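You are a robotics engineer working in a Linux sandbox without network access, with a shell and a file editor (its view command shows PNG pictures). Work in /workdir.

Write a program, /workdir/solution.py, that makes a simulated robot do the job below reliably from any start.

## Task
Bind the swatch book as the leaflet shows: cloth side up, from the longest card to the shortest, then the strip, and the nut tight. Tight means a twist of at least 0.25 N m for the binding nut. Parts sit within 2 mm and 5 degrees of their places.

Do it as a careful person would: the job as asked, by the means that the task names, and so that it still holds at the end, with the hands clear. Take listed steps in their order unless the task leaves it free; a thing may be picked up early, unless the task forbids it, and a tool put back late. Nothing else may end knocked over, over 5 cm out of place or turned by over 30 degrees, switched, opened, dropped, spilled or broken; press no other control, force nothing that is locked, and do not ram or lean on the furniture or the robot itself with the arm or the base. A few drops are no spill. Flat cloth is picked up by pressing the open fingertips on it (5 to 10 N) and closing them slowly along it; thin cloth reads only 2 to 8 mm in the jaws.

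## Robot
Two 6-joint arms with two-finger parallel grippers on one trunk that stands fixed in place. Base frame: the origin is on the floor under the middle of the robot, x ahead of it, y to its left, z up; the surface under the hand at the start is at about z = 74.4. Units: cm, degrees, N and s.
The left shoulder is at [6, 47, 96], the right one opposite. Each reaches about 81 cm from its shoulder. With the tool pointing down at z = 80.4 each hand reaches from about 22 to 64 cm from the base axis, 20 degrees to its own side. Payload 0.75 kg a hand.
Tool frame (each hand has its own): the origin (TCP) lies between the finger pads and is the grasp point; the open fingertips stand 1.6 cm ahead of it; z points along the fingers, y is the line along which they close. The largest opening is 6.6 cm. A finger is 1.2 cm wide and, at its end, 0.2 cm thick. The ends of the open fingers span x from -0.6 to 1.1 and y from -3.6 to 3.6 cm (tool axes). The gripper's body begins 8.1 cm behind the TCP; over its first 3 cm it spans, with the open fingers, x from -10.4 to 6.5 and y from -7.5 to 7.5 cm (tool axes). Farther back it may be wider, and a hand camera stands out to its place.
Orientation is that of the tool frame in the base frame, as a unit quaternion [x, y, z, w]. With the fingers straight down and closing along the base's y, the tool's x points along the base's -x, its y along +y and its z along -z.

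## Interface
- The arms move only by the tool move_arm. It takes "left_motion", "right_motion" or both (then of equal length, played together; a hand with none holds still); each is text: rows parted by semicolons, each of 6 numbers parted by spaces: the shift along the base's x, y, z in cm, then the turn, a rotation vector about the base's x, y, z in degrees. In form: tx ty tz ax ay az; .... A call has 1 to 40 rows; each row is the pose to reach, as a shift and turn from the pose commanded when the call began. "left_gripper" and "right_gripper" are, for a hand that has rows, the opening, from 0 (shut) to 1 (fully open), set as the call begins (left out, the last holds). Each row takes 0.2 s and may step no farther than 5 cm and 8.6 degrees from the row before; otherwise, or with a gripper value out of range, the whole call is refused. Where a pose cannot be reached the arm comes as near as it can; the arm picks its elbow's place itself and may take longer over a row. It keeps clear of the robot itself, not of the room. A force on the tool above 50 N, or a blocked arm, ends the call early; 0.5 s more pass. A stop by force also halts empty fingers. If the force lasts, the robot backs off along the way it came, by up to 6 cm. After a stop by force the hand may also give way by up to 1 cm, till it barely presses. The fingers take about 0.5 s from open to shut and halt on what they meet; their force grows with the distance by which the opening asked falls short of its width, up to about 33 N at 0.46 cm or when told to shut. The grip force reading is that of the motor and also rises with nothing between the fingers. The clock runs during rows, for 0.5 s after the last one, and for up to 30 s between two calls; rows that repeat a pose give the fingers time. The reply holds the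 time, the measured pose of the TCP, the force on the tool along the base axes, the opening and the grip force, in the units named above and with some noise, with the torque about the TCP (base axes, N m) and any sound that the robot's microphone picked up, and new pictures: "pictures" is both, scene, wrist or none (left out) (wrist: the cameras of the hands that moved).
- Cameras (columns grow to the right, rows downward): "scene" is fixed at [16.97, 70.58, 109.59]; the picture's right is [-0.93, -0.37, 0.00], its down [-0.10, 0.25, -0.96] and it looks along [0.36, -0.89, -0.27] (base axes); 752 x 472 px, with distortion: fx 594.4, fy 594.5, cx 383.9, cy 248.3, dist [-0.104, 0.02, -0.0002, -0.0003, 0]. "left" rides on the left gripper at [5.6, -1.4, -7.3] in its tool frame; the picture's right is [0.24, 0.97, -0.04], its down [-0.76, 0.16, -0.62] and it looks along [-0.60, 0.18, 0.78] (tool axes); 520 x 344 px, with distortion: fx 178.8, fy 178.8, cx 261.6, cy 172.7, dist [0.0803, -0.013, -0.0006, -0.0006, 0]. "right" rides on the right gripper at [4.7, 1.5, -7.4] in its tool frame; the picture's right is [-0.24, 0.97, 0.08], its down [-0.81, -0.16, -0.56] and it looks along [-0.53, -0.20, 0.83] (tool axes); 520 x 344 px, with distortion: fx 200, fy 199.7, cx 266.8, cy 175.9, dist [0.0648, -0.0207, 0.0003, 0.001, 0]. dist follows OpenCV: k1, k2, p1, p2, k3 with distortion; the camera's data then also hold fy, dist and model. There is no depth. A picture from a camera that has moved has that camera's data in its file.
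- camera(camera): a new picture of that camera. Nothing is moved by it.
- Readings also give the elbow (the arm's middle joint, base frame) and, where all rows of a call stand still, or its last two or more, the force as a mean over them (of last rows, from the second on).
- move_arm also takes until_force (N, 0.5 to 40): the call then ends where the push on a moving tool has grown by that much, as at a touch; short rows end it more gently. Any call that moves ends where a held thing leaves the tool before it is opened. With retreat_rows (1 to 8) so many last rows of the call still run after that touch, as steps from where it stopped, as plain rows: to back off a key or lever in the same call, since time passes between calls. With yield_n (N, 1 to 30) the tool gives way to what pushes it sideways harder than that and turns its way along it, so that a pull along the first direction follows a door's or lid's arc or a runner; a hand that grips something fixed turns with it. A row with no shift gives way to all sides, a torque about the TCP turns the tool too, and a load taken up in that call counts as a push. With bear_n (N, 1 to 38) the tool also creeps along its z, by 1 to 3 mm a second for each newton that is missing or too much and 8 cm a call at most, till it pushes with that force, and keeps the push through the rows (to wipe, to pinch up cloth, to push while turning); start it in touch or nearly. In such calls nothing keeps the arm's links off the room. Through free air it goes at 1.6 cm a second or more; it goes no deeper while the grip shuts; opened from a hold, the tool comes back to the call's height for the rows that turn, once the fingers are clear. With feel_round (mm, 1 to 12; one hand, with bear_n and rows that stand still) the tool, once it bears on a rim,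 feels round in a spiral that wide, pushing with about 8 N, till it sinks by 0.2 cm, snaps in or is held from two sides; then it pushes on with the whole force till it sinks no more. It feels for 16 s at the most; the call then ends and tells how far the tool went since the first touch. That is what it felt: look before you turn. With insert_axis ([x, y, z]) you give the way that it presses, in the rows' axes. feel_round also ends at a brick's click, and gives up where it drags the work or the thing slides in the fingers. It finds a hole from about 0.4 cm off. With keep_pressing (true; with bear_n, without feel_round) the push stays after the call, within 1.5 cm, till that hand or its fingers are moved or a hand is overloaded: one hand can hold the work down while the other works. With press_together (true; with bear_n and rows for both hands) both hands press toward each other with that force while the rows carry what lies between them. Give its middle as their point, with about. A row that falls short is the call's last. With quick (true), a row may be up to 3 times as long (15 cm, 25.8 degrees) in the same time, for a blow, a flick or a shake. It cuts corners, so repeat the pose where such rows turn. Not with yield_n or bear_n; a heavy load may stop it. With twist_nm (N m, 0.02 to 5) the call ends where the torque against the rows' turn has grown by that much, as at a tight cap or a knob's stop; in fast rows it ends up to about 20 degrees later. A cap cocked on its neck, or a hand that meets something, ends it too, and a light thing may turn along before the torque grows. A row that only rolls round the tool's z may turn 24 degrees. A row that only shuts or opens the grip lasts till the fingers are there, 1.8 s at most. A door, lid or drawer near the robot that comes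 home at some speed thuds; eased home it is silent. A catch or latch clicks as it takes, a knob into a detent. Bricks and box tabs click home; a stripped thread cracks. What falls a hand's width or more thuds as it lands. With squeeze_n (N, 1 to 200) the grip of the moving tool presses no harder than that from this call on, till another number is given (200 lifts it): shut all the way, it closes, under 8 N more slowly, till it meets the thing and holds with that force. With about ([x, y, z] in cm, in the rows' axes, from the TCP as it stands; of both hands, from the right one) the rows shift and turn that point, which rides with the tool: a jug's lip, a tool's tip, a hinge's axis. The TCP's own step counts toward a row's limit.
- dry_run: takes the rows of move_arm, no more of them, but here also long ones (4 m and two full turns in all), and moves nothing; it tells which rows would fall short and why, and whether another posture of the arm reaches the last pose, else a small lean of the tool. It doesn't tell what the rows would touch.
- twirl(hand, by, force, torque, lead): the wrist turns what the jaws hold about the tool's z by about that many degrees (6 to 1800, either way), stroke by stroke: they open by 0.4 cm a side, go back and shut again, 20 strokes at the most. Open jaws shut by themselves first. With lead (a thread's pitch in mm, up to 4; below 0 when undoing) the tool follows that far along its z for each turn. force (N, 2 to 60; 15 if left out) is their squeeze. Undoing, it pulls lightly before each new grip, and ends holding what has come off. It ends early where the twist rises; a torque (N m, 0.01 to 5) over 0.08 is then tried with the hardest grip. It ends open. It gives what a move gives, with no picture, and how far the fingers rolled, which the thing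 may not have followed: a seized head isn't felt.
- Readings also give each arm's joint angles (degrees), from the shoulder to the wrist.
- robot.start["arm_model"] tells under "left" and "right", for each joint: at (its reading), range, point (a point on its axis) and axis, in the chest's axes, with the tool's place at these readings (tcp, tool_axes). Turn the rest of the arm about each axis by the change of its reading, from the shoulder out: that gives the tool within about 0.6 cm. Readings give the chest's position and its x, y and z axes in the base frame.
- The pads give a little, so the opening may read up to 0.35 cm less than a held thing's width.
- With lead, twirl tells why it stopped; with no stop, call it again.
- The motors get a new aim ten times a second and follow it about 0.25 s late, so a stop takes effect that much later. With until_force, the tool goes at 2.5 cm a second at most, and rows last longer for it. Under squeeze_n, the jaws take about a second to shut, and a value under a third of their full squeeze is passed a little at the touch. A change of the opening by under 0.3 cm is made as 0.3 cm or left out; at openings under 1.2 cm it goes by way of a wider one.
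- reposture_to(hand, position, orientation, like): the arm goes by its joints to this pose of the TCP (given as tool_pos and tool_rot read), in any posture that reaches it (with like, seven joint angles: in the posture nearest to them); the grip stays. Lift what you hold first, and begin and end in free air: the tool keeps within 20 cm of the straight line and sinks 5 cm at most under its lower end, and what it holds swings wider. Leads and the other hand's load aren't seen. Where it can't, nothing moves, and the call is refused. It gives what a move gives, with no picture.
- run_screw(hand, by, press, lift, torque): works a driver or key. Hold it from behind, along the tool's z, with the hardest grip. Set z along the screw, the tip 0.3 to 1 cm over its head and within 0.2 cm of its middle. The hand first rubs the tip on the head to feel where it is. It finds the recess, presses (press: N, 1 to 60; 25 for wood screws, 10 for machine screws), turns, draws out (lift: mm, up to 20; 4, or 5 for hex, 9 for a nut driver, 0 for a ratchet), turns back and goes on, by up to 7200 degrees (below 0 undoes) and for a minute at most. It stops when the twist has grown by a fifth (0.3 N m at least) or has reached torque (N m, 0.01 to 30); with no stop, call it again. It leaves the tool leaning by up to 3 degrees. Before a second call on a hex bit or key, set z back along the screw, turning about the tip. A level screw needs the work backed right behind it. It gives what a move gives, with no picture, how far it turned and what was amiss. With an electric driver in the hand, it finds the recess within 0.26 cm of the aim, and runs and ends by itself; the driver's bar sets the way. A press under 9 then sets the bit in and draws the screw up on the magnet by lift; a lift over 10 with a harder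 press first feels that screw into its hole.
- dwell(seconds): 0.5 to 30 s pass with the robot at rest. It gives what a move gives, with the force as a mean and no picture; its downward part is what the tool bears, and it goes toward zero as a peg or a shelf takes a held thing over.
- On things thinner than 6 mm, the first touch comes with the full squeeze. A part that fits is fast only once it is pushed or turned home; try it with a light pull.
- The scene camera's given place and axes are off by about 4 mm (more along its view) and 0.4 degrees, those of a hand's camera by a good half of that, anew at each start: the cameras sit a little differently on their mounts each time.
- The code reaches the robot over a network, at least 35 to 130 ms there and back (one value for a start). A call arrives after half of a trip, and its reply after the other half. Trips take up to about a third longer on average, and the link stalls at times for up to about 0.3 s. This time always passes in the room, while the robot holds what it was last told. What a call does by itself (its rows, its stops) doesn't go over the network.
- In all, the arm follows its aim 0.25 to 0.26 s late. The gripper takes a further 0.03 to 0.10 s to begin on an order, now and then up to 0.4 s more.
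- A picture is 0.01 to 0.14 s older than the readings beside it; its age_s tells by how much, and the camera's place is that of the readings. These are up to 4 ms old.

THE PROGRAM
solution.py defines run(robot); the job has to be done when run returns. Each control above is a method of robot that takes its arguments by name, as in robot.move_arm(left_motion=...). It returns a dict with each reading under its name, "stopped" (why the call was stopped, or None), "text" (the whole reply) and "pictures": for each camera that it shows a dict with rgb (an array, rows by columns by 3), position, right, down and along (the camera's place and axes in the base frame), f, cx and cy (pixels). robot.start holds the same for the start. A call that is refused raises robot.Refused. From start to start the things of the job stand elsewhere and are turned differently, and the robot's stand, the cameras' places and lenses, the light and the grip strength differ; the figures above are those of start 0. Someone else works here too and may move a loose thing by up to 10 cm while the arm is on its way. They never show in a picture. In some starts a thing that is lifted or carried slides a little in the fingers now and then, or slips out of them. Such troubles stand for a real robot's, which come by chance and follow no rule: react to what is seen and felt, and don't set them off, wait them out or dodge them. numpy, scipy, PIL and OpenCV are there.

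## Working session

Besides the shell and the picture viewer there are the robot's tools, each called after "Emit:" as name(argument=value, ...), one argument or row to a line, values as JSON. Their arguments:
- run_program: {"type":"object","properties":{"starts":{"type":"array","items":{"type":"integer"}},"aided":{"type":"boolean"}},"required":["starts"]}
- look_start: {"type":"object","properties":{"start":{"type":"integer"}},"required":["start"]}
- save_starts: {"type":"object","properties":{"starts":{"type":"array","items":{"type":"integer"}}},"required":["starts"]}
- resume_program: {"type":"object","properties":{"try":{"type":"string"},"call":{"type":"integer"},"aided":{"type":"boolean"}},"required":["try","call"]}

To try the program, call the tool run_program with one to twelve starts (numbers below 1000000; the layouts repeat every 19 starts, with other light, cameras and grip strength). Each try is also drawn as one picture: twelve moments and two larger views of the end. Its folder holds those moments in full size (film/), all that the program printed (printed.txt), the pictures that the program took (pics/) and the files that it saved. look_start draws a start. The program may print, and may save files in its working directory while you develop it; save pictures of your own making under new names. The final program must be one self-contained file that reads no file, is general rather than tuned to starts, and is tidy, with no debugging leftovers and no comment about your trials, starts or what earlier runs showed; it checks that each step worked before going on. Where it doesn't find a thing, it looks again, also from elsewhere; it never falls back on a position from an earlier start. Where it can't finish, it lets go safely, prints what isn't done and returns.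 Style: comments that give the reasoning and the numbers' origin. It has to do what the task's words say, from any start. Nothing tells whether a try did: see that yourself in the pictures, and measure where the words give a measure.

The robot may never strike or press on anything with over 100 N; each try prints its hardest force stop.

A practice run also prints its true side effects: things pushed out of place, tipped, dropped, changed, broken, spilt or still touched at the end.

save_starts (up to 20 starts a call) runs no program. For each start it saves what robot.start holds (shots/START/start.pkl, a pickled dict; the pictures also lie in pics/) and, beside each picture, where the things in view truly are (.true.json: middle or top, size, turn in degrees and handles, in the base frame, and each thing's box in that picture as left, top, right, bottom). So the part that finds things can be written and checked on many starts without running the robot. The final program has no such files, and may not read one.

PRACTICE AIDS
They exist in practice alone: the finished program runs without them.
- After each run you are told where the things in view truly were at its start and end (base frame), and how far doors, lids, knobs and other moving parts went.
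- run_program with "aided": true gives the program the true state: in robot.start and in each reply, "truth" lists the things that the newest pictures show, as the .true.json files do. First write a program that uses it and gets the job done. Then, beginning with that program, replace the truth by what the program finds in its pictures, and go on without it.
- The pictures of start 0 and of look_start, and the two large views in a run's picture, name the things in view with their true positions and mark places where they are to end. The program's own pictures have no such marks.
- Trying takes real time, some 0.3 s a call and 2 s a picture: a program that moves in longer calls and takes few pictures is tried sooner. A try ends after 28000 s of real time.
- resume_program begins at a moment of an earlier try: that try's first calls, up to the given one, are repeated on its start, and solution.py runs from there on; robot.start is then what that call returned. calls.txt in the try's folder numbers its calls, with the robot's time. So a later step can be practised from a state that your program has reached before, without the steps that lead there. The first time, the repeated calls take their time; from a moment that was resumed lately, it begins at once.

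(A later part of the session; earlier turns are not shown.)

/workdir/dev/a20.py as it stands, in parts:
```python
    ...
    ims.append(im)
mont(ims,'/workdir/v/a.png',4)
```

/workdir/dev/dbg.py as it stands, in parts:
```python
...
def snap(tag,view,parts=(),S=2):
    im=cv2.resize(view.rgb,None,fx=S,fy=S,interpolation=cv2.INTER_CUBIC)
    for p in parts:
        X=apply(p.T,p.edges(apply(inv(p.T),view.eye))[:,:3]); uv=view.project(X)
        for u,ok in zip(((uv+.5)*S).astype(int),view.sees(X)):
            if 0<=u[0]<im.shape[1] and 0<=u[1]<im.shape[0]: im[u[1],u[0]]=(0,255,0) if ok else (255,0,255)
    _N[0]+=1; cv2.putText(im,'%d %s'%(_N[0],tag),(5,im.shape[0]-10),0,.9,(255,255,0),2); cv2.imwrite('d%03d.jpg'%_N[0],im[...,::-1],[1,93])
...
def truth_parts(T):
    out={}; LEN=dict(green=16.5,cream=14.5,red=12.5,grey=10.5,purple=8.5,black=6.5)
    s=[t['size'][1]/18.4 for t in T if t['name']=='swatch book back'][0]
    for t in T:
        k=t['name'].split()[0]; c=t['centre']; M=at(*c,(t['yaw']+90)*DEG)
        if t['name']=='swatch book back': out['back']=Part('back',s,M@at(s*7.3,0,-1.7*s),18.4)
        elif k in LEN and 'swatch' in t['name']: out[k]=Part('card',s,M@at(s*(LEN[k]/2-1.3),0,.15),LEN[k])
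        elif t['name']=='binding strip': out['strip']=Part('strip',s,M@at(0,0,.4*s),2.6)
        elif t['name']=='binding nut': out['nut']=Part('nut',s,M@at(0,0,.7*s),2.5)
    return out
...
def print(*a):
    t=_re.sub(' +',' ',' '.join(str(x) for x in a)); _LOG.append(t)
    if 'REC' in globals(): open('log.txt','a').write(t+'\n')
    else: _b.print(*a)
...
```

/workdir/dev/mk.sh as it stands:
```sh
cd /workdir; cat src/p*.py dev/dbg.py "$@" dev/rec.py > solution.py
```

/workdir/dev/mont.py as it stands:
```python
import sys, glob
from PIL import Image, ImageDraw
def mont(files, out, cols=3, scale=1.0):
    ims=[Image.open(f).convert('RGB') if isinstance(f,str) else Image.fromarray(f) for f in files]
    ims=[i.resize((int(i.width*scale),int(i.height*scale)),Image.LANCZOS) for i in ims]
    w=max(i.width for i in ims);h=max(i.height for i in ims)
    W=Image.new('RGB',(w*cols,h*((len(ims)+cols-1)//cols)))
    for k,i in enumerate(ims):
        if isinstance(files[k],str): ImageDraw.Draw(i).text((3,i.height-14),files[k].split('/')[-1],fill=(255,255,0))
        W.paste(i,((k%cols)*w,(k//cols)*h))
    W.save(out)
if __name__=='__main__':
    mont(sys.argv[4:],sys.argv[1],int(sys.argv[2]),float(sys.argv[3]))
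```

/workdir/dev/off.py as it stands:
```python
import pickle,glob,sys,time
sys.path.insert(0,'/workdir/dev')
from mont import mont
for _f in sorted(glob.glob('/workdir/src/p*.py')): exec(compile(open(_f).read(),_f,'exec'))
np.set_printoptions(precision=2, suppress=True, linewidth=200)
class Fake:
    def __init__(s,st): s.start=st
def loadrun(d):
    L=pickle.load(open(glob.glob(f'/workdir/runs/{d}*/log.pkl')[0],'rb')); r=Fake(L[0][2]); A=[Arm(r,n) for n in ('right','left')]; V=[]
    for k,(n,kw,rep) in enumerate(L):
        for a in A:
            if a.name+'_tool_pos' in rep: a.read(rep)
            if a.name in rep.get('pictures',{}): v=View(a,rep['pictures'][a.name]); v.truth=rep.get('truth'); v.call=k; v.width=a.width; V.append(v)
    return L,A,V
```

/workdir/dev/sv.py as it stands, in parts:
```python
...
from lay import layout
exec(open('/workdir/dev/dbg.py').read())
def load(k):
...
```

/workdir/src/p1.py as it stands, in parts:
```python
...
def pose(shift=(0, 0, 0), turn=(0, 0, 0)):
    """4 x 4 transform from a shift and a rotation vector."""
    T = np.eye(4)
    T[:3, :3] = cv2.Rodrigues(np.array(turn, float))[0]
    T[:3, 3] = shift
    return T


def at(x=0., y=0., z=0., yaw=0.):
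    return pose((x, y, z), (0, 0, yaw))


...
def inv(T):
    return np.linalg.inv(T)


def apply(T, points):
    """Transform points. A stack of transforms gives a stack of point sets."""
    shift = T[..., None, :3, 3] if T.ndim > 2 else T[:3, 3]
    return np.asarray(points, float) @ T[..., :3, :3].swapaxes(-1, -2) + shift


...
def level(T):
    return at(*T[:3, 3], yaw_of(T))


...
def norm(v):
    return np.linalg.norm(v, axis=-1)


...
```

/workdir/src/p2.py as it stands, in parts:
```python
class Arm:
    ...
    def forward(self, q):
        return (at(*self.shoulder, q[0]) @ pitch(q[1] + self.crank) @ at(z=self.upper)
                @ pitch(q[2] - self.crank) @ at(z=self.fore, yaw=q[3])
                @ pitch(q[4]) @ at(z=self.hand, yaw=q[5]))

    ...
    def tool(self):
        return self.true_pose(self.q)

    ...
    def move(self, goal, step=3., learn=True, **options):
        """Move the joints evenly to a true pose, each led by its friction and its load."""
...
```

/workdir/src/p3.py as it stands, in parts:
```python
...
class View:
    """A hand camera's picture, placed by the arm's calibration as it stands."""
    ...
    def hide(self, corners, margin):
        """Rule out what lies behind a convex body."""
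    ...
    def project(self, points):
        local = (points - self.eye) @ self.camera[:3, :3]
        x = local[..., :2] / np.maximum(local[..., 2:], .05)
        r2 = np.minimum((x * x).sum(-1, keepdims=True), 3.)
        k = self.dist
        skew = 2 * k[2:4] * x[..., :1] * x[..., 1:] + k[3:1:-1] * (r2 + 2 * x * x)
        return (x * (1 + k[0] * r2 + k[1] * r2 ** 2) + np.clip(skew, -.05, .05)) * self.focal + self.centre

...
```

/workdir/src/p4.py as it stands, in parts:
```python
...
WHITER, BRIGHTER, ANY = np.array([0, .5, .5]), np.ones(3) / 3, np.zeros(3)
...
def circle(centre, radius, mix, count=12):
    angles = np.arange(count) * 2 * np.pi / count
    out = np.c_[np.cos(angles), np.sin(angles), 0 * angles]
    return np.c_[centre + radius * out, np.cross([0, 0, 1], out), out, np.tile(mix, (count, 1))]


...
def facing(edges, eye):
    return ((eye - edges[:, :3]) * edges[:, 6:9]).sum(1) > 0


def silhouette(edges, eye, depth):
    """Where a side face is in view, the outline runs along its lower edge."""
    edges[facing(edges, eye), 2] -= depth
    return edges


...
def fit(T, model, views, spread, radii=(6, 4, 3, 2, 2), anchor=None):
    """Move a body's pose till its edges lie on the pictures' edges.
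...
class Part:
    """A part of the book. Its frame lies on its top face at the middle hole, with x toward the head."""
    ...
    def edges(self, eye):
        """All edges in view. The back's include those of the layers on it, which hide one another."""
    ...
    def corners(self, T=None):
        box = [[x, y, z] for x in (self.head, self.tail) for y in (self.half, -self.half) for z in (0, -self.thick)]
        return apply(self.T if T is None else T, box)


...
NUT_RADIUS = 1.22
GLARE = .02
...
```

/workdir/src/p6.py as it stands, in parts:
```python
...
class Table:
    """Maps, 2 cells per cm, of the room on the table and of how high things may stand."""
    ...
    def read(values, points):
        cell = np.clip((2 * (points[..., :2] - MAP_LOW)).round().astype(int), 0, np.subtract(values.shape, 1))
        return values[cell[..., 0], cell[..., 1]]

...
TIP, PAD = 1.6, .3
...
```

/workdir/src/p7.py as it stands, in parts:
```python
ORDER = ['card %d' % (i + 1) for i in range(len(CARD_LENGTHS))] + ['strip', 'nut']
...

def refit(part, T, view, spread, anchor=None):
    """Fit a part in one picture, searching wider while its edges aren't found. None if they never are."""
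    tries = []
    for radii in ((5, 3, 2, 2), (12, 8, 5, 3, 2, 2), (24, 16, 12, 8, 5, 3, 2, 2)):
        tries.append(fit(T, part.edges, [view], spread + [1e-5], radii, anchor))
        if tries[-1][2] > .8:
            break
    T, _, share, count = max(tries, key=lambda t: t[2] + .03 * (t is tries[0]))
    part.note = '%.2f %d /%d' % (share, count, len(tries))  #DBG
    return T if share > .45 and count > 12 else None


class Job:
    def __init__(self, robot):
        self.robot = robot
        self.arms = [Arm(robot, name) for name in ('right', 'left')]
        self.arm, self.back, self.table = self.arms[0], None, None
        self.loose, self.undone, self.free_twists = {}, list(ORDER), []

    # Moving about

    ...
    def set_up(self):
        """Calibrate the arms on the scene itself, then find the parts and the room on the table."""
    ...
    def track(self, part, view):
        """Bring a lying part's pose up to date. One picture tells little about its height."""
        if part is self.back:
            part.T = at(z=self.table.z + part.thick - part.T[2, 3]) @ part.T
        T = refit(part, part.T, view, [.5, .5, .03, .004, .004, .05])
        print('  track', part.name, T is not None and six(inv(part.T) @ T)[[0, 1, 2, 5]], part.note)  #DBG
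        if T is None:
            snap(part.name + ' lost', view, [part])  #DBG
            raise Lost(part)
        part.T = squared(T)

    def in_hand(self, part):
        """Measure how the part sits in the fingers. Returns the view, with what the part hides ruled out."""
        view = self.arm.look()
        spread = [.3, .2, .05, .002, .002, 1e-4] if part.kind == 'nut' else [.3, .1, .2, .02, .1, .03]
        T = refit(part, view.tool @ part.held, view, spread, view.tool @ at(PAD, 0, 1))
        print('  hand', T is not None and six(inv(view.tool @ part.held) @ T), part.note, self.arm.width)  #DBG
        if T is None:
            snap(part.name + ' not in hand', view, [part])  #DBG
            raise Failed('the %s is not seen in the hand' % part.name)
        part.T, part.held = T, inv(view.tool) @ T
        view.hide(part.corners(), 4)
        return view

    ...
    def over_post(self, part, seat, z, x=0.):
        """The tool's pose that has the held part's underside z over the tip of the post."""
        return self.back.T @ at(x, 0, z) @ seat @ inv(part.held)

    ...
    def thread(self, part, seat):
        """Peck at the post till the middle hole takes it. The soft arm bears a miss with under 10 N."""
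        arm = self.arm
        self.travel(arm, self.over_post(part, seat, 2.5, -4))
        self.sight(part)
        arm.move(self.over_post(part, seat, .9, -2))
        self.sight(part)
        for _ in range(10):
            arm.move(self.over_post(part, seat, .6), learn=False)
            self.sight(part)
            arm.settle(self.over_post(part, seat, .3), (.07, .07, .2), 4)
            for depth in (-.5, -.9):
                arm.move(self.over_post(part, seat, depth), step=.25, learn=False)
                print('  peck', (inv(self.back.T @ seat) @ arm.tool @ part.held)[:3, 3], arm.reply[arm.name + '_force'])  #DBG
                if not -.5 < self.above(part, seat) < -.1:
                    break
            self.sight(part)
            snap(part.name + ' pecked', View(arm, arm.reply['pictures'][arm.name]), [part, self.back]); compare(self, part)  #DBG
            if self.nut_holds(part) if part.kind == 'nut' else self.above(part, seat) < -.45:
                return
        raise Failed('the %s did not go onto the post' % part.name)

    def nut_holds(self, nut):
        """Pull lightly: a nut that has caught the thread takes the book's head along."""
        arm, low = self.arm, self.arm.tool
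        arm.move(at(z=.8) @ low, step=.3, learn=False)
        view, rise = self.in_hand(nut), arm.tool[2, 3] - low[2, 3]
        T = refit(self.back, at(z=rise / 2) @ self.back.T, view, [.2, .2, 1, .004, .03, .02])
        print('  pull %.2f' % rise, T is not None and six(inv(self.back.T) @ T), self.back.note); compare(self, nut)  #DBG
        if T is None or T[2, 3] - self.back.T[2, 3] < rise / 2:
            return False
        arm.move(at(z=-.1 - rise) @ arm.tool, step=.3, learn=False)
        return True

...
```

```bash
cd /workdir && grep -n "^nut leg" runs/025_start0/log.txt | head; awk '/^strip leg/{f=1} f' runs/025_start0/log.txt | head -120 | cut -c1-200
```

```text
186:nut leg 0.0 right [-0.15 0. 0.48 -0. 0. 0. ] False call 415
219:nut leg 0.0 right [-0.15 0. 0.48 -0. 0. 0. ] False call 477
327:nut leg 0.0 right [-0.15 0. 0.48 -0. 0. 0. ] False call 594
438:nut leg 0.0 right [-0.15 0. 0.48 -0. 0. 0. ] False call 709
562:nut leg 0.0 right [-0.08 -0.13 0.48 -0. -0. 60. ] False call 851
strip leg 0.9 left [ -0.73 0. 0.87 -0. -18. -0. ] False call 378
 track strip [-0.01 -0.02 0.01 0.21] 0.97 96 /1
 track strip [-0.04 -0.02 0.02 0.17] 0.96 95 /1
 track strip [-0.04 0.01 0.02 -0.28] 0.95 94 /1
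 err [-0.16 -0.15 0.23] [-6.1, 5.5, 3.3] lack 0.00
 hand [-0.06 0.13 0.08 -0.07 -0.31 -0.1 ] 0.85 64 /1 5.7
 hand [ 0. 0.01 0.03 0.33 -1.64 -0.6 ] 0.84 63 /1 5.7
 track back [ 0.21 -0.13 0.04 -0.53] 0.77 181 /3
 hand [-0.03 -0.01 -0.12 -0.42 3.37 0.87] 0.78 60 /3 5.7
 track back [-0. -0.03 0.03 -0.05] 0.68 107 /3
 hand [ 0.02 0.01 0.09 0.02 -1.56 -0.3 ] 0.84 64 /1 5.7
 track back [-0.03 0. 0.03 -0.25] 0.64 93 /3
 peck [-0.02 0.05 -0.71] [-0.8, 2.7, 2.2]
 hand [ 0.01 -0. 0.01 0.05 0.37 -0.01] 0.93 71 /1 5.7
 track back [-0.05 0.05 0.04 0.69] 0.56 64 /3
 true [ 0.01 -0.11 3.87] seen [ 0.06 -0.1 4.04] book [-0.17 0.05 -0.16]
 down -1.36 -0.02
 inspect 0.90
 true [-0.09 -0.02 2.77] seen [-0.02 0.01 2.86] book [-0.13 0.07 0.01]
 seat [ -0.02 0.01 0.17 1.18 0.66 -179.83]
nut leg 0.0 right [-0.15 0. 0.48 -0. 0. 0. ] False call 415
 track nut [-0.12 -0.01 0. 0. ] 0.85 41 /1
 track nut [-0.06 -0.02 0. -0. ] 0.77 36 /3
 track nut [-0.03 0. 0. -0. ] 0.75 36 /3
 err [ 0.23 -0.12 -0.22] [-1.8, 0.4, 3.5] lack 0.00
 hand [0.03 0.04 0. 0. 0. 0. ] 0.60 19 /3 2.45
 hand [ 0.27 -0.07 -0. 0. -0. -0. ] 0.73 23 /3 2.42
 track back [-0.16 0.11 0.01 0.52] 0.74 198 /3
 hand [ 0.02 -0. 0. 0. 0. 0. ] 0.67 21 /3 2.42
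 track back [-0.04 0.05 0.01 -0.19] 0.73 179 /3
 hand [ 0.13 -0.06 -0.01 -0. -0. -0. ] 0.54 17 /3 2.42
 track back [-0.21 -0.05 0. 0.17] 0.45 103 /3
 peck [-0.05 0.05 -0.39] [1.1, 1.4, 3.7]
 peck [-0.1 -0.03 -0.41] [2.8, 1.7, 9.1]
 hand [-0.01 -0.01 -0.01 -0. -0. -0. ] 0.48 15 /3 2.42
 track back [ 0.05 -0.04 0. -0. ] 0.46 104 /3
 true [-1.51 0.03 4.28] seen [-0.16 -0.03 4.94] book [ 1.03 -0.14 -0.09]
 hand [-0.12 0.04 0. 0. 0. 0. ] 0.62 19 /3 2.42
 pull 0.77 [ 0.05 0.03 0.14 0.04 -3.1 -0.89] 0.58 134 /3
 true [-1.52 0.13 4.98] seen [-0.3 0.03 5.72] book [ 1.03 -0.24 -0.19]
 hand [-0.31 0.15 0. 0. -0. 0. ] 0.56 17 /3 2.42
 track back [-0.03 0.02 0.01 -0.03] 0.47 108 /3
 peck [-0.03 0.08 -0.46] [-4.4, -6.1, 4.7]
 peck [-0.25 -0.08 -0.57] [6.6, 5.5, 8.0]
 hand [-0.15 0.03 -0. 0. -0. -0. ] 0.49 15 /3 2.42
 track back [-0.14 -0.02 -0. -0.08] 0.54 121 /3
 true [-1.8 -0.1 4.18] seen [-0.27 -0.04 4.8 ] book [ 1.79 -0.25 -0.1 ]
 hand False 0.41 12 /3 2.42
Trying again: the nut is not seen in the hand
 truth [('swatch book', [43.1, -1.8, 76.6], 84.0, 0), ('green satin', [42.7, -1.9, 75.1], 84.0, 0), ('cream cotto', [41.8, -1.7, 75.4], 84.0, 0), ('red satin s', [40.8, -1.5, 75.7], 84.0, 0), ('grey w
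call 465
 hand [ 0.51 -0.13 -0. -0. 0. 0. ] 0.55 17 /3 2.42
 track nut [-0.25 0.11 0. -0. ] 0.85 40 /1
nut leg 0.0 right [-0.15 0. 0.48 -0. 0. 0. ] False call 477
 track nut [-0. 0.02 -0. 0. ] 0.81 38 /3
 track nut [-0.05 -0. -0. 0. ] 0.66 31 /3
 track nut [-0.02 -0.02 0. -0. ] 0.71 33 /3
 err [ 0.09 0.03 -0.11] [-0.6, 0.5, 2.8] lack 0.00
 hand [ 0.02 -0.03 0.01 0. 0. -0. ] 0.84 26 /1 2.45
 hand [-0. -0.01 0.01 0. 0. 0. ] 0.86 27 /1 2.45
 track back [-0.07 -0.06 -0.01 -0.03] 0.54 145 /3
 hand [ 0.02 -0.02 0.01 0. 0. -0. ] 0.82 26 /1 2.45
 track back [0.05 0.04 0. 0.12] 0.49 120 /3
 hand [0.01 0.01 0.01 0. 0. 0. ] 0.82 26 /1 2.45
 track back [ 0.05 0.04 -0. 0.05] 0.57 130 /3
 peck [-0.16 0.02 -0.29] [-10.7, -12.0, 1.6]
 peck [-0.06 0.1 -0.79] [0.9, 1.2, 2.6]
 hand [-0. -0.01 0.01 0. 0. 0. ] 0.82 26 /1 2.45
 track back [-0.03 -0.01 -0. -0.08] 0.55 121 /3
 true [-1.82 0.1 4.48] seen [-0.03 0.1 4.58] book [ 1.78 -0.27 -0.2 ]
 hand [0.02 0. 0.01 0. 0. 0. ] 0.90 28 /1 2.45
 pull 0.96 [-0.1 -0.01 -0.01 0. -0.78 -0.21] 0.57 130 /3
 true [-1.82 0.1 5.38] seen [0.03 0.1 5.55] book [ 1.78 -0.27 -0.2 ]
 hand [ 0. -0. 0.01 0. 0. 0. ] 0.92 29 /1 2.45
 track back [-0.01 0. -0.01 -0.1 ] 0.56 130 /3
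 peck [-0.01 0.14 -0.63] [0.2, -0.5, 2.7]
 hand [-0. -0. 0.01 0. 0. 0. ] 0.89 28 /1 2.45
 track back [-0.02 -0.02 -0. 0.01] 0.56 124 /3
 true [-1.82 0.1 4.58] seen [0. 0.14 4.73] book [ 1.8 -0.25 -0.2 ]
 hand [ 0.01 -0. 0.01 0. 0. 0. ] 0.82 26 /1 2.45
 pull 0.79 [-0.04 -0.01 -0.03 0.01 -0.82 -0.12] 0.58 132 /3
 true [-1.92 0.09 5.38] seen [-0. 0.09 5.53] book [ 1.8 -0.25 -0.2 ]
 hand [ 0. -0. 0.01 0. 0. 0. ] 0.87 27 /1 2.45
 track back [ 0.01 -0.02 -0.01 0.1 ] 0.55 131 /3
 peck [-0.14 -0.08 -0.4 ] [-7.7, -12.0, 1.5]
 peck [ 0.01 0.01 -1. ] [-7.7, -12.3, 3.1]
 hand [-0.01 -0.01 0.01 0. 0. 0. ] 0.70 21 /3 2.45
 track back [ 0.04 0.04 -0.01 -0.01] 0.52 117 /3
 true [-1.81 -0. 4.18] seen [-0.02 -0.03 4.37] book [ 1.76 -0.27 -0.2 ]
 hand [0.02 0.01 0. 0. 0. 0. ] 0.89 27 /1 2.45
 pull 0.64 [-0.02 0. 0.08 0.01 -0.88 -0.09] 0.53 120 /3
 true [-1.9 -0.11 4.78] seen [-0.07 -0.13 5.01] book [ 1.76 -0.27 -0.2 ]
 hand [0.01 0. 0.01 0. 0. 0. ] 0.88 28 /1 2.45
 track back [ 0.01 -0.03 -0. 0.02] 0.55 129 /3
 peck [ 0. -0.03 -0.57] [1.4, 2.2, 1.8]
 hand [-0. -0. 0.01 0. 0. 0. ] 0.86 27 /1 2.45
 track back [-0.03 0.05 -0.01 -0.13] 0.52 118 /3
 true [-1.8 -0.1 4.58] seen [ 0.05 -0.06 4.76] book [ 1.78 -0.3 -0.2 ]
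 hand [0.01 0. 0.01 0. 0. 0. ] 0.89 28 /1 2.45
 pull 0.83 [-0.03 -0.01 0.03 0.02 -0.95 -0.01] 0.55 128 /3
 true [-1.9 -0.11 5.48] seen [ 0.01 -0.15 5.6 ] book [ 1.78 -0.3 -0.2 ]
 hand [-0. -0. 0. 0. 0. 0.] 0.90 28 /1 2.45
 track back [ 0.01 -0.03 -0. 0.06] 0.56 132 /3
 peck [ 0.13 0.3 -0.87] [-4.5, -5.2, 2.4]
 hand [ 0. -0. 0.01 0. 0. 0. ] 0.79 24 /3 2.45
 track back [ 0.04 0. -0.01 0.1 ] 0.53 115 /3
 true [-1.74 0.31 4.28] seen [0.09 0.3 4.51] book [ 1.74 -0.26 -0.21]
 hand [ 0.01 0. -0. 0. 0. 0. ] 0.89 28 /1 2.45
 pull 1.05 [ 0.04 0.01 0.12 0.01 -0.7 -0. ] 0.58 130 /3
 true [-1.82 0.1 5.38] seen [0.04 0.12 5.56] book [ 1.74 -0.26 -0.21]
 hand [-0. -0. 0. 0. 0. 0.] 0.92 29 /1 2.45
 track back [-0.02 0.01 0. 0. ] 0.57 131 /3
 peck [ 0.02 -0.03 -0.67] [1.7, 1.7, 3.0]
 hand [-0.01 -0. 0.01 0. 0. 0. ] 0.79 24 /3 2.45
 track back [-0.02 -0.02 -0. -0.12] 0.53 119 /3
 true [-1.81 -0. 4.48] seen [ 0.03 -0.01 4.7 ] book [ 1.78 -0.26 -0.2 ]
 hand [0.01 0.01 0. 0. 0. 0. ] 0.88 28 /1 2.45
 pull 0.90 [-0.03 0.02 0.05 0.02 -0.95 -0.1 ] 0.55 127 /3
 true [-1.9 -0.11 5.38] seen [-0.06 -0.12 5.61] book [ 1.78 -0.26 -0.2 ]
 hand [ 0. -0.01 0. 0. 0. 0. ] 0.89 28 /1 2.45
```

```bash
cd /workdir && cat > dev/b1.py <<'EOF'
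from off import *
exec(open('/workdir/dev/dbg.py').read())
L,A,V=loadrun('025')
ims=[]
for v in V:
    if 415<=v.call<=500 and v.arm.name=='right':
        print(v.call,v.width,[(t['centre'],t['tilt']) for t in v.truth or [] if 'nut' in t['name']], v.arm.forward(v.q)[:3,3])
        if v.width<2.6:
            c=v.project(apply(v.tool,[.15,0,.5])).astype(int)
            im=cv2.resize(v.rgb[c[1]-60:c[1]+50,c[0]-70:c[0]+70],None,fx=3.5,fy=3.5,interpolation=cv2.INTER_CUBIC)
            cv2.putText(im,str(v.call),(5,25),0,.8,(255,255,0),2); ims.append(im)
mont(ims[:12],'/workdir/v/a.png',4)
EOF
cd dev && python b1.py
```

```text
423 3.81 [([45.9, -27.9, 75.1], 0), ([46.4, -60.9, 75.2], 0)] [ 45.89 -28.16  82.43]
425 3.81 [([45.9, -27.9, 75.1], 0), ([46.4, -60.9, 75.2], 0)] [ 45.74 -28.1   79.38]
427 3.81 [([45.9, -27.9, 75.1], 0), ([46.4, -60.9, 75.2], 0)] [ 45.77 -28.07  77.65]
432 2.45 [([45.8, -27.8, 79.9], 0), ([46.4, -60.9, 75.2], 0)] [ 45.68 -28.1   81.31]
440 2.42 [([40.9, -1.3, 82.0], 0)] [41.2  -1.76 84.34]
442 2.42 [([39.0, -1.3, 79.3], 1)] [39.3  -1.73 81.68]
444 2.42 [([37.5, -1.3, 79.3], 0)] [37.75 -1.74 81.63]
451 2.42 [([37.7, -1.3, 78.3], 1)] [38.05 -1.77 80.64]
453 2.42 [([37.7, -1.3, 79.1], 2)] [38.06 -1.79 81.41]
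455 2.42 [([37.5, -1.4, 79.1], 2)] [37.8  -1.86 81.39]
462 2.42 [([37.4, -1.1, 78.2], 11)] [37.77 -1.52 80.47]
464 2.42 [([37.3, -1.1, 78.8], 11)] [37.72 -1.58 81.02]
471 2.42 [([39.8, -27.8, 79.1], 8), ([46.4, -60.9, 75.2], 0)] [ 39.82 -28.21  81.33]
476 3.32 [([40.2, -28.0, 75.1], 0), ([46.4, -60.9, 75.2], 0)] [ 40.28 -28.44  81.89]
480 3.84 [([40.2, -28.0, 75.1], 0), ([46.4, -60.9, 75.2], 0)] [ 39.95 -28.31  82.39]
482 3.84 [([40.2, -28.0, 75.1], 0), ([46.4, -60.9, 75.2], 0)] [ 40.12 -28.42  79.4 ]
484 3.84 [([40.2, -28.0, 75.1], 0), ([46.4, -60.9, 75.2], 0)] [ 40.16 -28.45  77.73]
489 2.45 [([40.3, -28.0, 80.3], 0), ([46.4, -60.9, 75.2], 0)] [ 40.27 -28.45  81.57]
494 2.45 [([41.3, -1.5, 81.8], 0)] [41.66 -1.93 83.37]
496 2.45 [([39.0, -1.1, 80.0], 0)] [39.32 -1.53 81.59]
498 2.45 [([37.2, -1.1, 79.8], 0)] [37.51 -1.6  81.33]
```

View /workdir/v/a.png

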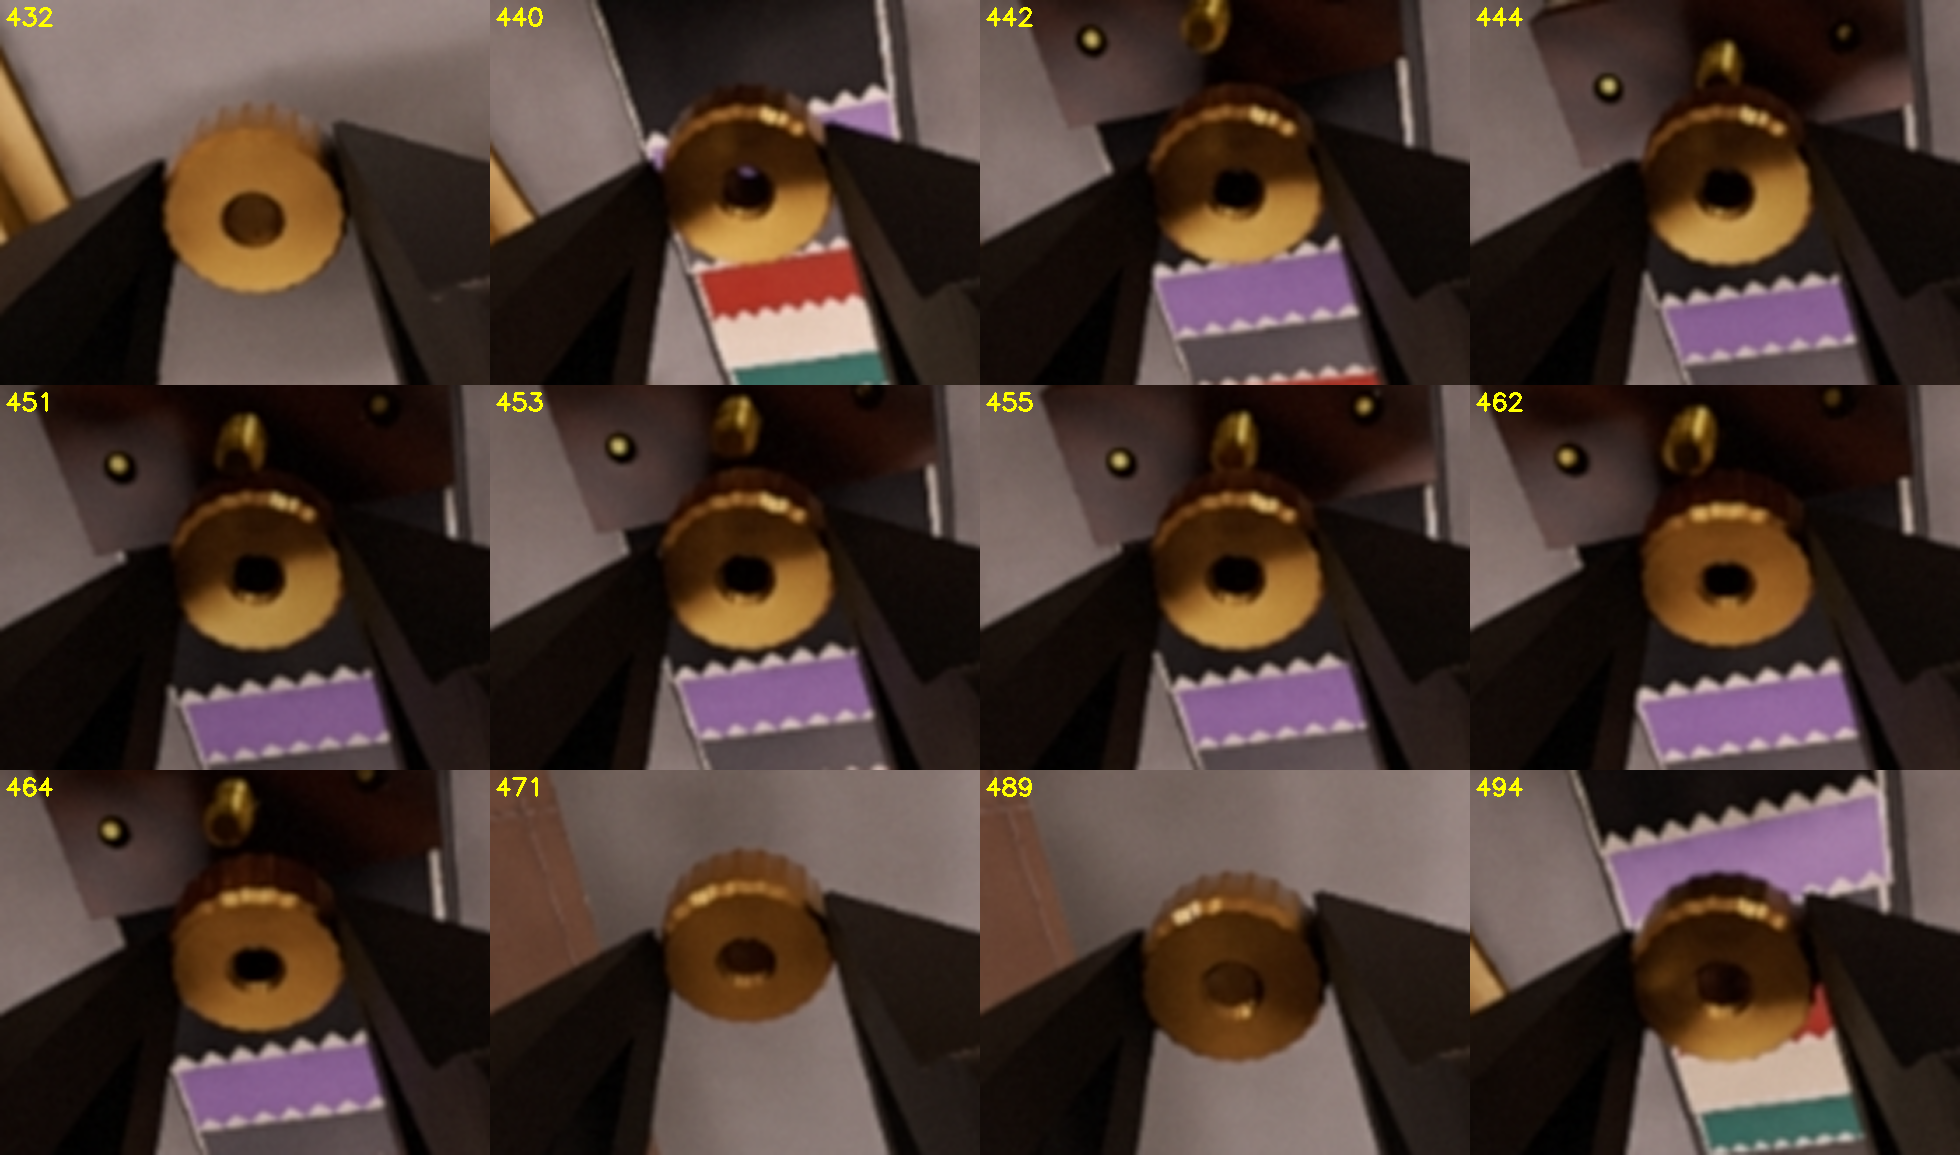

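```bash
cd /workdir && cat dev/rec.py && cat > dev/rp.py <<'EOF'
# replay a logged run's set_up -> job (cached), views with calibration
from off import *
import os
exec(open('/workdir/dev/dbg.py').read())
class Replay:
    Refused=KeyError
    def __init__(s,L): s.L=L; s.k=0; s.start=L[0][2]; s.log=[]
    def __getattr__(s,n):
        if n.startswith('__'): raise AttributeError(n)
        def f(**kw):
            s.k+=1; assert s.L[s.k][0]==n,(s.k,n,s.L[s.k][0]); return s.L[s.k][2]
        return f
def replay(d):
    L=pickle.load(open(glob.glob(f'/workdir/runs/{d}*/log.pkl')[0],'rb')); f=f'/workdir/v/job_{d}.pkl'
    job=Job(Replay(L))
    if not os.path.exists(f):
        job.set_up(); pickle.dump(([(a.errors,a.balance) for a in job.arms],job.back.__dict__,{k:p.__dict__ for k,p in job.loose.items()},job.table.__dict__),open(f,'wb'))
    E,b,lo,tb=pickle.load(open(f,'rb'))
    def mk(d): p=Part('back',1,None); p.__dict__.update(d); return p
    for a,e in zip(job.arms,E): a.errors,a.balance=e
    job.back=mk(b); job.loose={k:mk(v) for k,v in lo.items()}; job.table=Table.__new__(Table); job.table.__dict__.update(tb)
    def views(lo=0,hi=10**9):
        T={}
        for k,(n,kw,rep) in enumerate(L[:hi]):
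            for t in rep.get('truth',[]): T[t['name']]=t
            if k<lo: continue
            for a in job.arms:
                if a.name+'_tool_pos' in rep: a.read(rep)
                if a.name in rep.get('pictures',{}):
                    v=View(a,rep['pictures'][a.name]); v.call=k; v.width=a.width; v.raw=dict(T)
                    v.truth={p.name:p for p in truth_parts(list(T.values())).values()} if T else None
                    yield v
    return job,views
EOF
cat > dev/b2.py <<'EOF'
from rp import *
job,views=replay('025'); b=job.back
for n in ORDER[:-1]:
    p=job.loose[n]; p.height=b.stack+p.thick; b.layers.append(p)
nut=job.loose['nut']
for v in views(438,620):
    Tt=at(-.12,-.05,0)@v.truth['back'].T; Tt[2,3]=job.table.z+b.thick
    if norm((v.tool-Tt)[:2,3])>6: continue
    v.hide(nut.corners(v.truth['nut'].T),4)
    out=[]; t0=time.time()
    for x in (-3,-2,-1,0,1,2,3):
        T,_,sh,n=fit(Tt@at(x),b.edges,[v],[.5,.5,.03,.004,.004,.05,1e-5],(8,5,3,2,2))
        out.append('%5.2f:%.2f'%((inv(Tt)@T)[0,3],sh))
    print(v.call,'z%.1f'%(v.tool[2,3]-Tt[2,3]),*out,'%.2fs'%(time.time()-t0))
    if v.call in (444,498):
        b.T=fit(Tt,b.edges,[v],[.5,.5,.03,.004,.004,.05,1e-5],(5,3,2,2))[0]; os.chdir('/workdir/v'); snap('x',v,[b])
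EOF
cd dev && python b2.py
```

```text
# ---- dev recorder (not part of the final program)
import pickle as _pk
class Rec:
    def __init__(s, robot):
        s._r = robot; s.log = [('start', {}, robot.start)]; s.start = robot.start; s.Refused = robot.Refused
    def __getattr__(s, name):
        f = getattr(s._r, name)
        def g(**kw):
            r = f(**kw)
            s.log.append((name, kw, r))
            return r
        return g
    def save(s):
        with open('log.pkl', 'wb') as fh: _pk.dump(s.log, fh)
_run0 = run
def run(robot):
    rec = Rec(robot)
    globals()['REC'] = rec
    try:
        _run0(rec)
    except Exception:
        import traceback; _b.print(traceback.format_exc()[-600:])
    finally:
        verdict(rec)
        if any(l.startswith(('Trying', 'Stopped')) for l in _LOG): rec.save()
back [(0.19, np.float64(1.031))]
440 z9.2 -3.03:0.47 -1.92:0.53 -0.75:0.52 -0.15:0.74  1.27:0.46  1.42:0.46  2.99:0.41 0.20s
442 z6.5 -3.60:0.40 -1.96:0.55 -1.11:0.43 -0.18:0.74  1.21:0.28  1.70:0.33  2.78:0.27 0.19s
444 z6.5 -3.50:0.42 -1.91:0.57 -1.30:0.47 -0.20:0.77  1.04:0.28  1.66:0.40  2.96:0.25 0.19s
451 z5.5 -3.38:0.39 -1.80:0.56 -1.15:0.46 -0.11:0.74  1.12:0.33  1.72:0.40  2.97:0.26 0.19s
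453 z6.3 -3.45:0.38 -1.81:0.58 -1.12:0.47 -0.12:0.77  1.08:0.35  1.69:0.38  2.93:0.25 0.21s
455 z6.3 -3.40:0.41 -1.83:0.57 -1.19:0.47 -0.13:0.76  1.04:0.27  1.70:0.41  2.97:0.27 0.20s
462 z5.4 -3.49:0.37 -1.94:0.56 -1.22:0.44 -0.21:0.74  1.33:0.27  1.62:0.38  2.83:0.27 0.20s
464 z5.9 -3.52:0.36 -1.90:0.56 -1.17:0.46 -0.17:0.74  1.27:0.29  1.63:0.37  2.85:0.26 0.22s
496 z6.5 -3.11:0.36 -1.94:0.48 -0.82:0.38 -0.13:0.64  1.30:0.33  1.64:0.37  3.03:0.30 0.21s
498 z6.2 -3.30:0.31 -1.89:0.57 -1.20:0.46 -0.19:0.78  1.06:0.36  1.65:0.37  2.87:0.28 0.20s
502 z5.0 -3.52:0.35 -1.91:0.56 -1.19:0.44 -0.17:0.69  1.27:0.28  1.67:0.37  2.84:0.26 0.21s
504 z6.0 -3.53:0.37 -1.87:0.56 -1.17:0.49 -0.18:0.74  1.24:0.33  1.65:0.37  2.82:0.27 0.21s
506 z6.4 -3.56:0.41 -1.92:0.56 -1.13:0.49 -0.16:0.76  1.18:0.33  1.75:0.38  2.82:0.29 0.20s
510 z5.1 -3.52:0.35 -1.93:0.56 -1.21:0.47 -0.22:0.74  1.33:0.26  1.64:0.35  2.82:0.24 0.19s
512 z5.9 -3.50:0.34 -1.87:0.55 -1.12:0.50 -0.15:0.75  1.14:0.34  1.75:0.36  2.85:0.26 0.20s
514 z6.4 -3.54:0.36 -1.93:0.55 -1.12:0.47 -0.14:0.74  1.23:0.32  1.73:0.36  2.83:0.27 0.21s
521 z4.7 -3.43:0.34 -1.89:0.52 -1.18:0.41 -0.18:0.71  1.21:0.27  1.63:0.34  2.86:0.24 0.21s
523 z5.4 -3.48:0.33 -1.88:0.52 -1.14:0.39 -0.18:0.75  1.22:0.27  1.69:0.35  2.83:0.26 0.21s
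525 z6.2 -3.51:0.35 -1.88:0.55 -1.11:0.47 -0.14:0.74  1.07:0.30  1.70:0.36  2.84:0.25 0.20s
531 z5.1 -3.48:0.31 -1.92:0.52 -1.19:0.41 -0.19:0.73  1.25:0.25  1.66:0.33  2.84:0.25 0.18s
533 z5.9 -3.47:0.33 -1.83:0.56 -1.12:0.45 -0.15:0.74  1.24:0.31  1.73:0.37  2.85:0.28 0.21s
535 z6.4 -3.56:0.37 -1.91:0.56 -1.12:0.48 -0.18:0.76  1.21:0.31  1.69:0.36  2.79:0.27 0.20s
541 z4.8 -3.40:0.34 -1.87:0.53 -1.18:0.46 -0.17:0.76  1.21:0.32  1.68:0.37  2.88:0.26 0.19s
543 z5.9 -3.51:0.39 -1.87:0.57 -1.15:0.50 -0.14:0.73  1.21:0.32  1.68:0.36  2.85:0.28 0.20s
545 z6.1 -3.63:0.40 -1.89:0.56 -1.05:0.44 -0.17:0.74  1.21:0.33  1.65:0.37  2.82:0.27 0.21s
548 z5.0 -3.52:0.37 -1.91:0.53 -1.17:0.42 -0.17:0.72  1.28:0.26  1.65:0.33  2.86:0.25 0.20s
550 z5.9 -3.48:0.34 -1.85:0.54 -1.12:0.44 -0.15:0.72  1.20:0.30  1.71:0.35  2.83:0.27 0.20s
552 z6.3 -3.54:0.36 -1.86:0.55 -1.10:0.46 -0.16:0.79  1.23:0.32  1.71:0.37  2.83:0.27 0.20s
557 z5.0 -3.30:0.35 -1.89:0.52 -1.17:0.42 -0.18:0.76  1.27:0.25  1.66:0.33  2.86:0.26 0.20s
559 z5.9 -3.59:0.36 -1.95:0.52 -1.13:0.41 -0.18:0.74  1.21:0.27  1.66:0.33  2.80:0.26 0.20s
561 z6.2 -3.56:0.35 -1.91:0.55 -1.10:0.46 -0.16:0.76  1.12:0.31  1.70:0.36  2.82:0.27 0.20s
564 z4.9 -3.47:0.35 -1.90:0.55 -1.16:0.45 -0.17:0.76  1.22:0.29  1.66:0.37  2.85:0.21 0.19s
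566 z5.9 -3.45:0.34 -1.85:0.53 -1.08:0.42 -0.12:0.71  1.11:0.30  1.72:0.35  2.81:0.26 0.18s
568 z6.1 -3.54:0.35 -1.85:0.55 -1.11:0.45 -0.15:0.75  1.17:0.32  1.71:0.36  2.82:0.27 0.19s
571 z5.0 -3.32:0.34 -1.90:0.56 -1.20:0.44 -0.19:0.76  1.31:0.27  1.64:0.37  2.86:0.23 0.20s
573 z5.7 -3.51:0.36 -1.86:0.57 -1.17:0.48 -0.15:0.75  1.25:0.31  1.64:0.34  2.86:0.28 0.20s
575 z6.4 -3.61:0.41 -1.96:0.55 -1.11:0.47 -0.16:0.74  1.23:0.31  1.69:0.34  2.81:0.27 0.20s
579 z4.7 -3.42:0.33 -1.88:0.53 -1.17:0.42 -0.16:0.69  1.16:0.28  1.64:0.34  2.83:0.25 0.20s
581 z5.8 -3.48:0.35 -1.90:0.53 -1.10:0.43 -0.16:0.74  1.22:0.29  1.67:0.34  2.81:0.26 0.21s
611 z8.0 -2.91:0.46 -1.78:0.50 -1.20:0.46 -0.21:0.76  1.15:0.38  1.76:0.42  3.13:0.24 0.20s
613 z6.6 -3.13:0.39 -1.90:0.52 -0.86:0.44 -0.18:0.67  1.06:0.34  1.67:0.35  3.04:0.30 0.20s
615 z6.3 -3.29:0.34 -1.89:0.55 -1.24:0.47 -0.18:0.80  0.91:0.31  1.66:0.37  2.93:0.27 0.21s
619 z5.3 -3.45:0.34 -1.90:0.53 -1.22:0.43 -0.18:0.74  1.00:0.29  1.66:0.36  2.90:0.24 0.20s
```

View /workdir/v/d001.jpg

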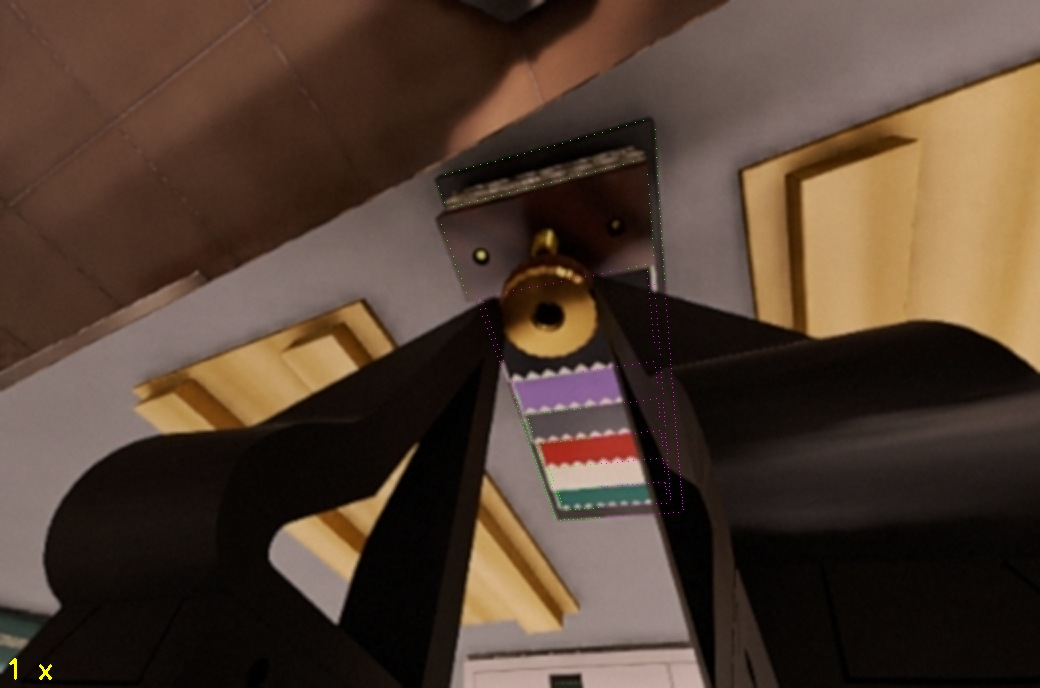

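```bash
cd /workdir
cat > dev/b3.py <<'EOF'
from rp import *
job,views=replay('025'); nut=job.loose['nut']; s=nut.scale
def m0(eye): return nut.edges(eye)
def m1(eye):
    c=circle([0,0,-.1],NUT_RADIUS-GLARE,ANY,36); c=c[facing(c,eye/s)]; c[:,:3]*=s
    return np.r_[nut.edges(eye),c]
def m2(eye):
    c=circle([0,0,-.1],NUT_RADIUS-GLARE,ANY,72); c=silhouette(c,eye/s,.88); c=np.r_[c,circle([0,0,-.1],.33,BRIGHTER,20)]; c[:,:3]*=s
    return c
R=[]
for v in views(430,900):
    if v.arm.name!='right' or not 2.3<v.width<2.6: continue
    Tt=v.truth['nut'].T; tilt=v.raw['binding nut']['tilt']
    o=[]
    for m in (m0,m1,m2):
        T=Tt
        for r in ((6,4,2),(3,2,2)): T,_,sh,n=fit(T,m,[v],[.3,.3,.3,.002,.002,1e-4,1e-5],r,v.tool@at(PAD,0,1))
        o+=[*(T-Tt)[:3,3],(inv(v.tool)@T)[1,3],sh]
    R.append(o)
    if len(R)<16 or len(R)%8==0: print(v.call,tilt,np.array(o))
R=np.array(R); print(np.median(R,0)); print(R.std(0))
EOF
cd dev && python b3.py
```

```text
432 0 [ 0.08 -0.17 -0.13  0.01  0.61  0.11 -0.14 -0.1  -0.02  0.56  0.07 -0.18 -0.15  0.01  0.59]
440 0 [ 0.07 -0.02 -0.06  0.09  0.68 -0.07 -0.06  0.08  0.04  0.75  0.06 -0.03 -0.06  0.08  0.7 ]
442 1 [-0.05 -0.04  0.07  0.07  0.89 -0.09 -0.04  0.13  0.06  0.83 -0.05 -0.04  0.07  0.06  0.89]
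444 0 [-0.04 -0.06 -0.07  0.06  0.78 -0.15 -0.06  0.1   0.05  0.88  0.49 -0.35 -0.85 -0.18  0.73]
451 1 [ 0.   -0.09  0.01  0.05  0.7  -0.05 -0.09  0.1   0.05  0.8  -0.01 -0.09  0.04  0.05  0.72]
453 2 [-0.03 -0.11  0.06  0.04  0.91 -0.02 -0.12  0.04  0.04  0.93 -0.03 -0.12  0.05  0.04  0.89]
455 2 [-0.09 -0.1   0.03  0.03  0.8  -0.08 -0.1   0.02  0.03  0.85 -0.09 -0.1   0.03  0.03  0.83]
462 11 [ 0.04 -0.07 -0.11  0.02  0.64  0.25 -0.16 -0.43 -0.05  0.58  0.04 -0.08 -0.12  0.01  0.66]
464 11 [ 0.07 -0.14 -0.13  0.01  0.75  0.1  -0.15 -0.19  0.01  0.54  0.08 -0.15 -0.15  0.    0.74]
471 8 [ 0.04 -0.18 -0.22 -0.02  0.83  0.06 -0.21 -0.27 -0.01  0.67  0.04 -0.19 -0.24 -0.03  0.87]
489 0 [ 0.04 -0.15 -0.15  0.02  0.83  0.04 -0.14 -0.13  0.02  0.88  0.04 -0.16 -0.15  0.02  0.86]
494 0 [ 0.02 -0.05 -0.03  0.03  0.93  0.   -0.04 -0.01  0.05  0.9   0.01 -0.05 -0.02  0.03  0.9 ]
496 0 [-0.11 -0.04  0.1   0.05  0.78 -0.11 -0.04  0.1   0.05  0.85 -0.11 -0.04  0.1   0.05  0.79]
498 0 [-0.11 -0.11  0.02  0.05  0.88 -0.11 -0.11  0.02  0.05  0.91 -0.11 -0.11  0.02  0.05  0.85]
502 0 [-0.06 -0.05  0.04  0.06  0.78 -0.07 -0.05  0.05  0.06  0.83 -0.06 -0.05  0.04  0.05  0.8 ]
504 0 [-0.1  -0.05  0.05  0.04  0.87 -0.1  -0.06  0.05  0.04  0.9  -0.1  -0.06  0.04  0.04  0.87]
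531 0 [-0.08 -0.14  0.03  0.05  0.85 -0.09 -0.13  0.04  0.05  0.88 -0.08 -0.14  0.04  0.05  0.85]
552 0 [-0.08 -0.08  0.    0.04  0.88 -0.07 -0.08 -0.    0.04  0.89 -0.08 -0.08  0.    0.04  0.87]
573 0 [-0.07 -0.08  0.04  0.06  0.87 -0.07 -0.09  0.03  0.05  0.87 -0.1  -0.05  0.14  0.08  0.8 ]
615 0 [-0.02 -0.04  0.    0.04  0.81 -0.04 -0.03  0.02  0.04  0.82 -0.02 -0.04 -0.01  0.04  0.8 ]
640 0 [-0.11  0.04  0.16  0.1   0.82 -0.1   0.02  0.12  0.07  0.87 -0.1   0.01  0.12  0.07  0.87]
662 0 [-0.06 -0.07  0.02  0.05  0.83 -0.08 -0.06  0.05  0.05  0.84 -0.07 -0.07  0.03  0.04  0.84]
683 0 [-0.02 -0.12  0.02  0.04  0.8  -0.03 -0.11  0.04  0.04  0.84 -0.03 -0.12  0.03  0.04  0.83]
726 0 [ 0.04 -0.04 -0.1   0.04  0.83  0.02 -0.03 -0.08  0.04  0.84  0.04 -0.04 -0.11  0.03  0.86]
749 1 [-0.07 -0.06 -0.04  0.04  0.84 -0.08 -0.05 -0.02  0.05  0.88 -0.08 -0.06 -0.03  0.04  0.86]
776 1 [-0.03 -0.05  0.    0.05  0.81 -0.05 -0.05  0.02  0.05  0.85 -0.02 -0.05 -0.01  0.05  0.82]
800 0 [-0.06 -0.12  0.08  0.05  0.87 -0.08 -0.12  0.1   0.05  0.89 -0.07 -0.13  0.08  0.04  0.88]
827 0 [-0.01 -0.19 -0.17  0.03  0.74 -0.   -0.13 -0.15 -0.03  0.7  -0.01 -0.17 -0.17  0.01  0.73]
[-0.06 -0.08  0.02  0.05  0.84 -0.08 -0.08  0.04  0.05  0.87 -0.07 -0.09  0.02  0.04  0.84]
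[0.05 0.05 0.07 0.02 0.06 0.06 0.04 0.08 0.02 0.07 0.07 0.05 0.11 0.03 0.06]
```

```bash
cd /workdir && python - <<'EOF'
import re
s=open('src/p7.py').read()
a=s.index('def refit('); b=s.index('class Job:')
s=s[:a]+'''def refit(part, T, views, spread, anchor=None):
    """Fit a part near a pose. Unless nearly all its edges are found, starts 2 and 4 spreads off are tried as well."""
    anchor, tries = level(T) if anchor is None else anchor, []
    for off in [np.zeros(6)] + [k * step for k in (2, -2, 4, -4) for step in np.diag(spread) if step.sum() > .045]:
        shift = anchor @ pose(off[:3], off[3:])
        tries.append(fit(shift @ inv(anchor) @ T, part.edges, views, spread + [1e-5], (8, 5, 3, 2, 2)[not tries:], shift))
        if tries[-1][2] > .8:
            break
    T, _, share, count = max(tries, key=lambda t: t[2] + .05 * (t is tries[0]))
    part.note = '%.2f %d /%d %.2f' % (share, count, len(tries), tries[0][2])  #DBG
    return T if share > .45 and count > 12 else None


'''+s[b:]
s=s.replace("refit(part, part.T, view, [.5, .5, .03, .004, .004, .05])","refit(part, part.T, [view], [.5, .5, .03, .004, .004, .05])")
s=s.replace("""        spread = [.3, .2, .05, .002, .002, 1e-4] if part.kind == 'nut' else [.3, .1, .2, .02, .1, .03]
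        T = refit(part, view.tool @ part.held, view, spread, view.tool @ at(PAD, 0, 1))
""","""        # The jaws centre what they hold. It can slide along them, and pivot between them.
        part.held[1, 3] = 0
        spread = [.2, .03, .2, .002, .002, 1e-4] if part.kind == 'nut' else [.3, .04, .2, .02, .1, .03]
        T = refit(part, view.tool @ part.held, [view], spread, view.tool @ at(PAD, 0, 1))
""")
s=s.replace("T = refit(self.back, at(z=rise / 2) @ self.back.T, view, [.2, .2, 1, .004, .03, .02])","T = refit(self.back, at(z=rise / 2) @ self.back.T, [view], [.2, .2, .3, .004, .03, .02])")
s=s.replace("for _ in range(10):\n            arm.move(self.over_post(part, seat, .6)","for _ in range(6):\n            arm.move(self.over_post(part, seat, .6)")
open('src/p7.py','w').write(s)
EOF
sh dev/mk.sh
```

```text
(no output)
```

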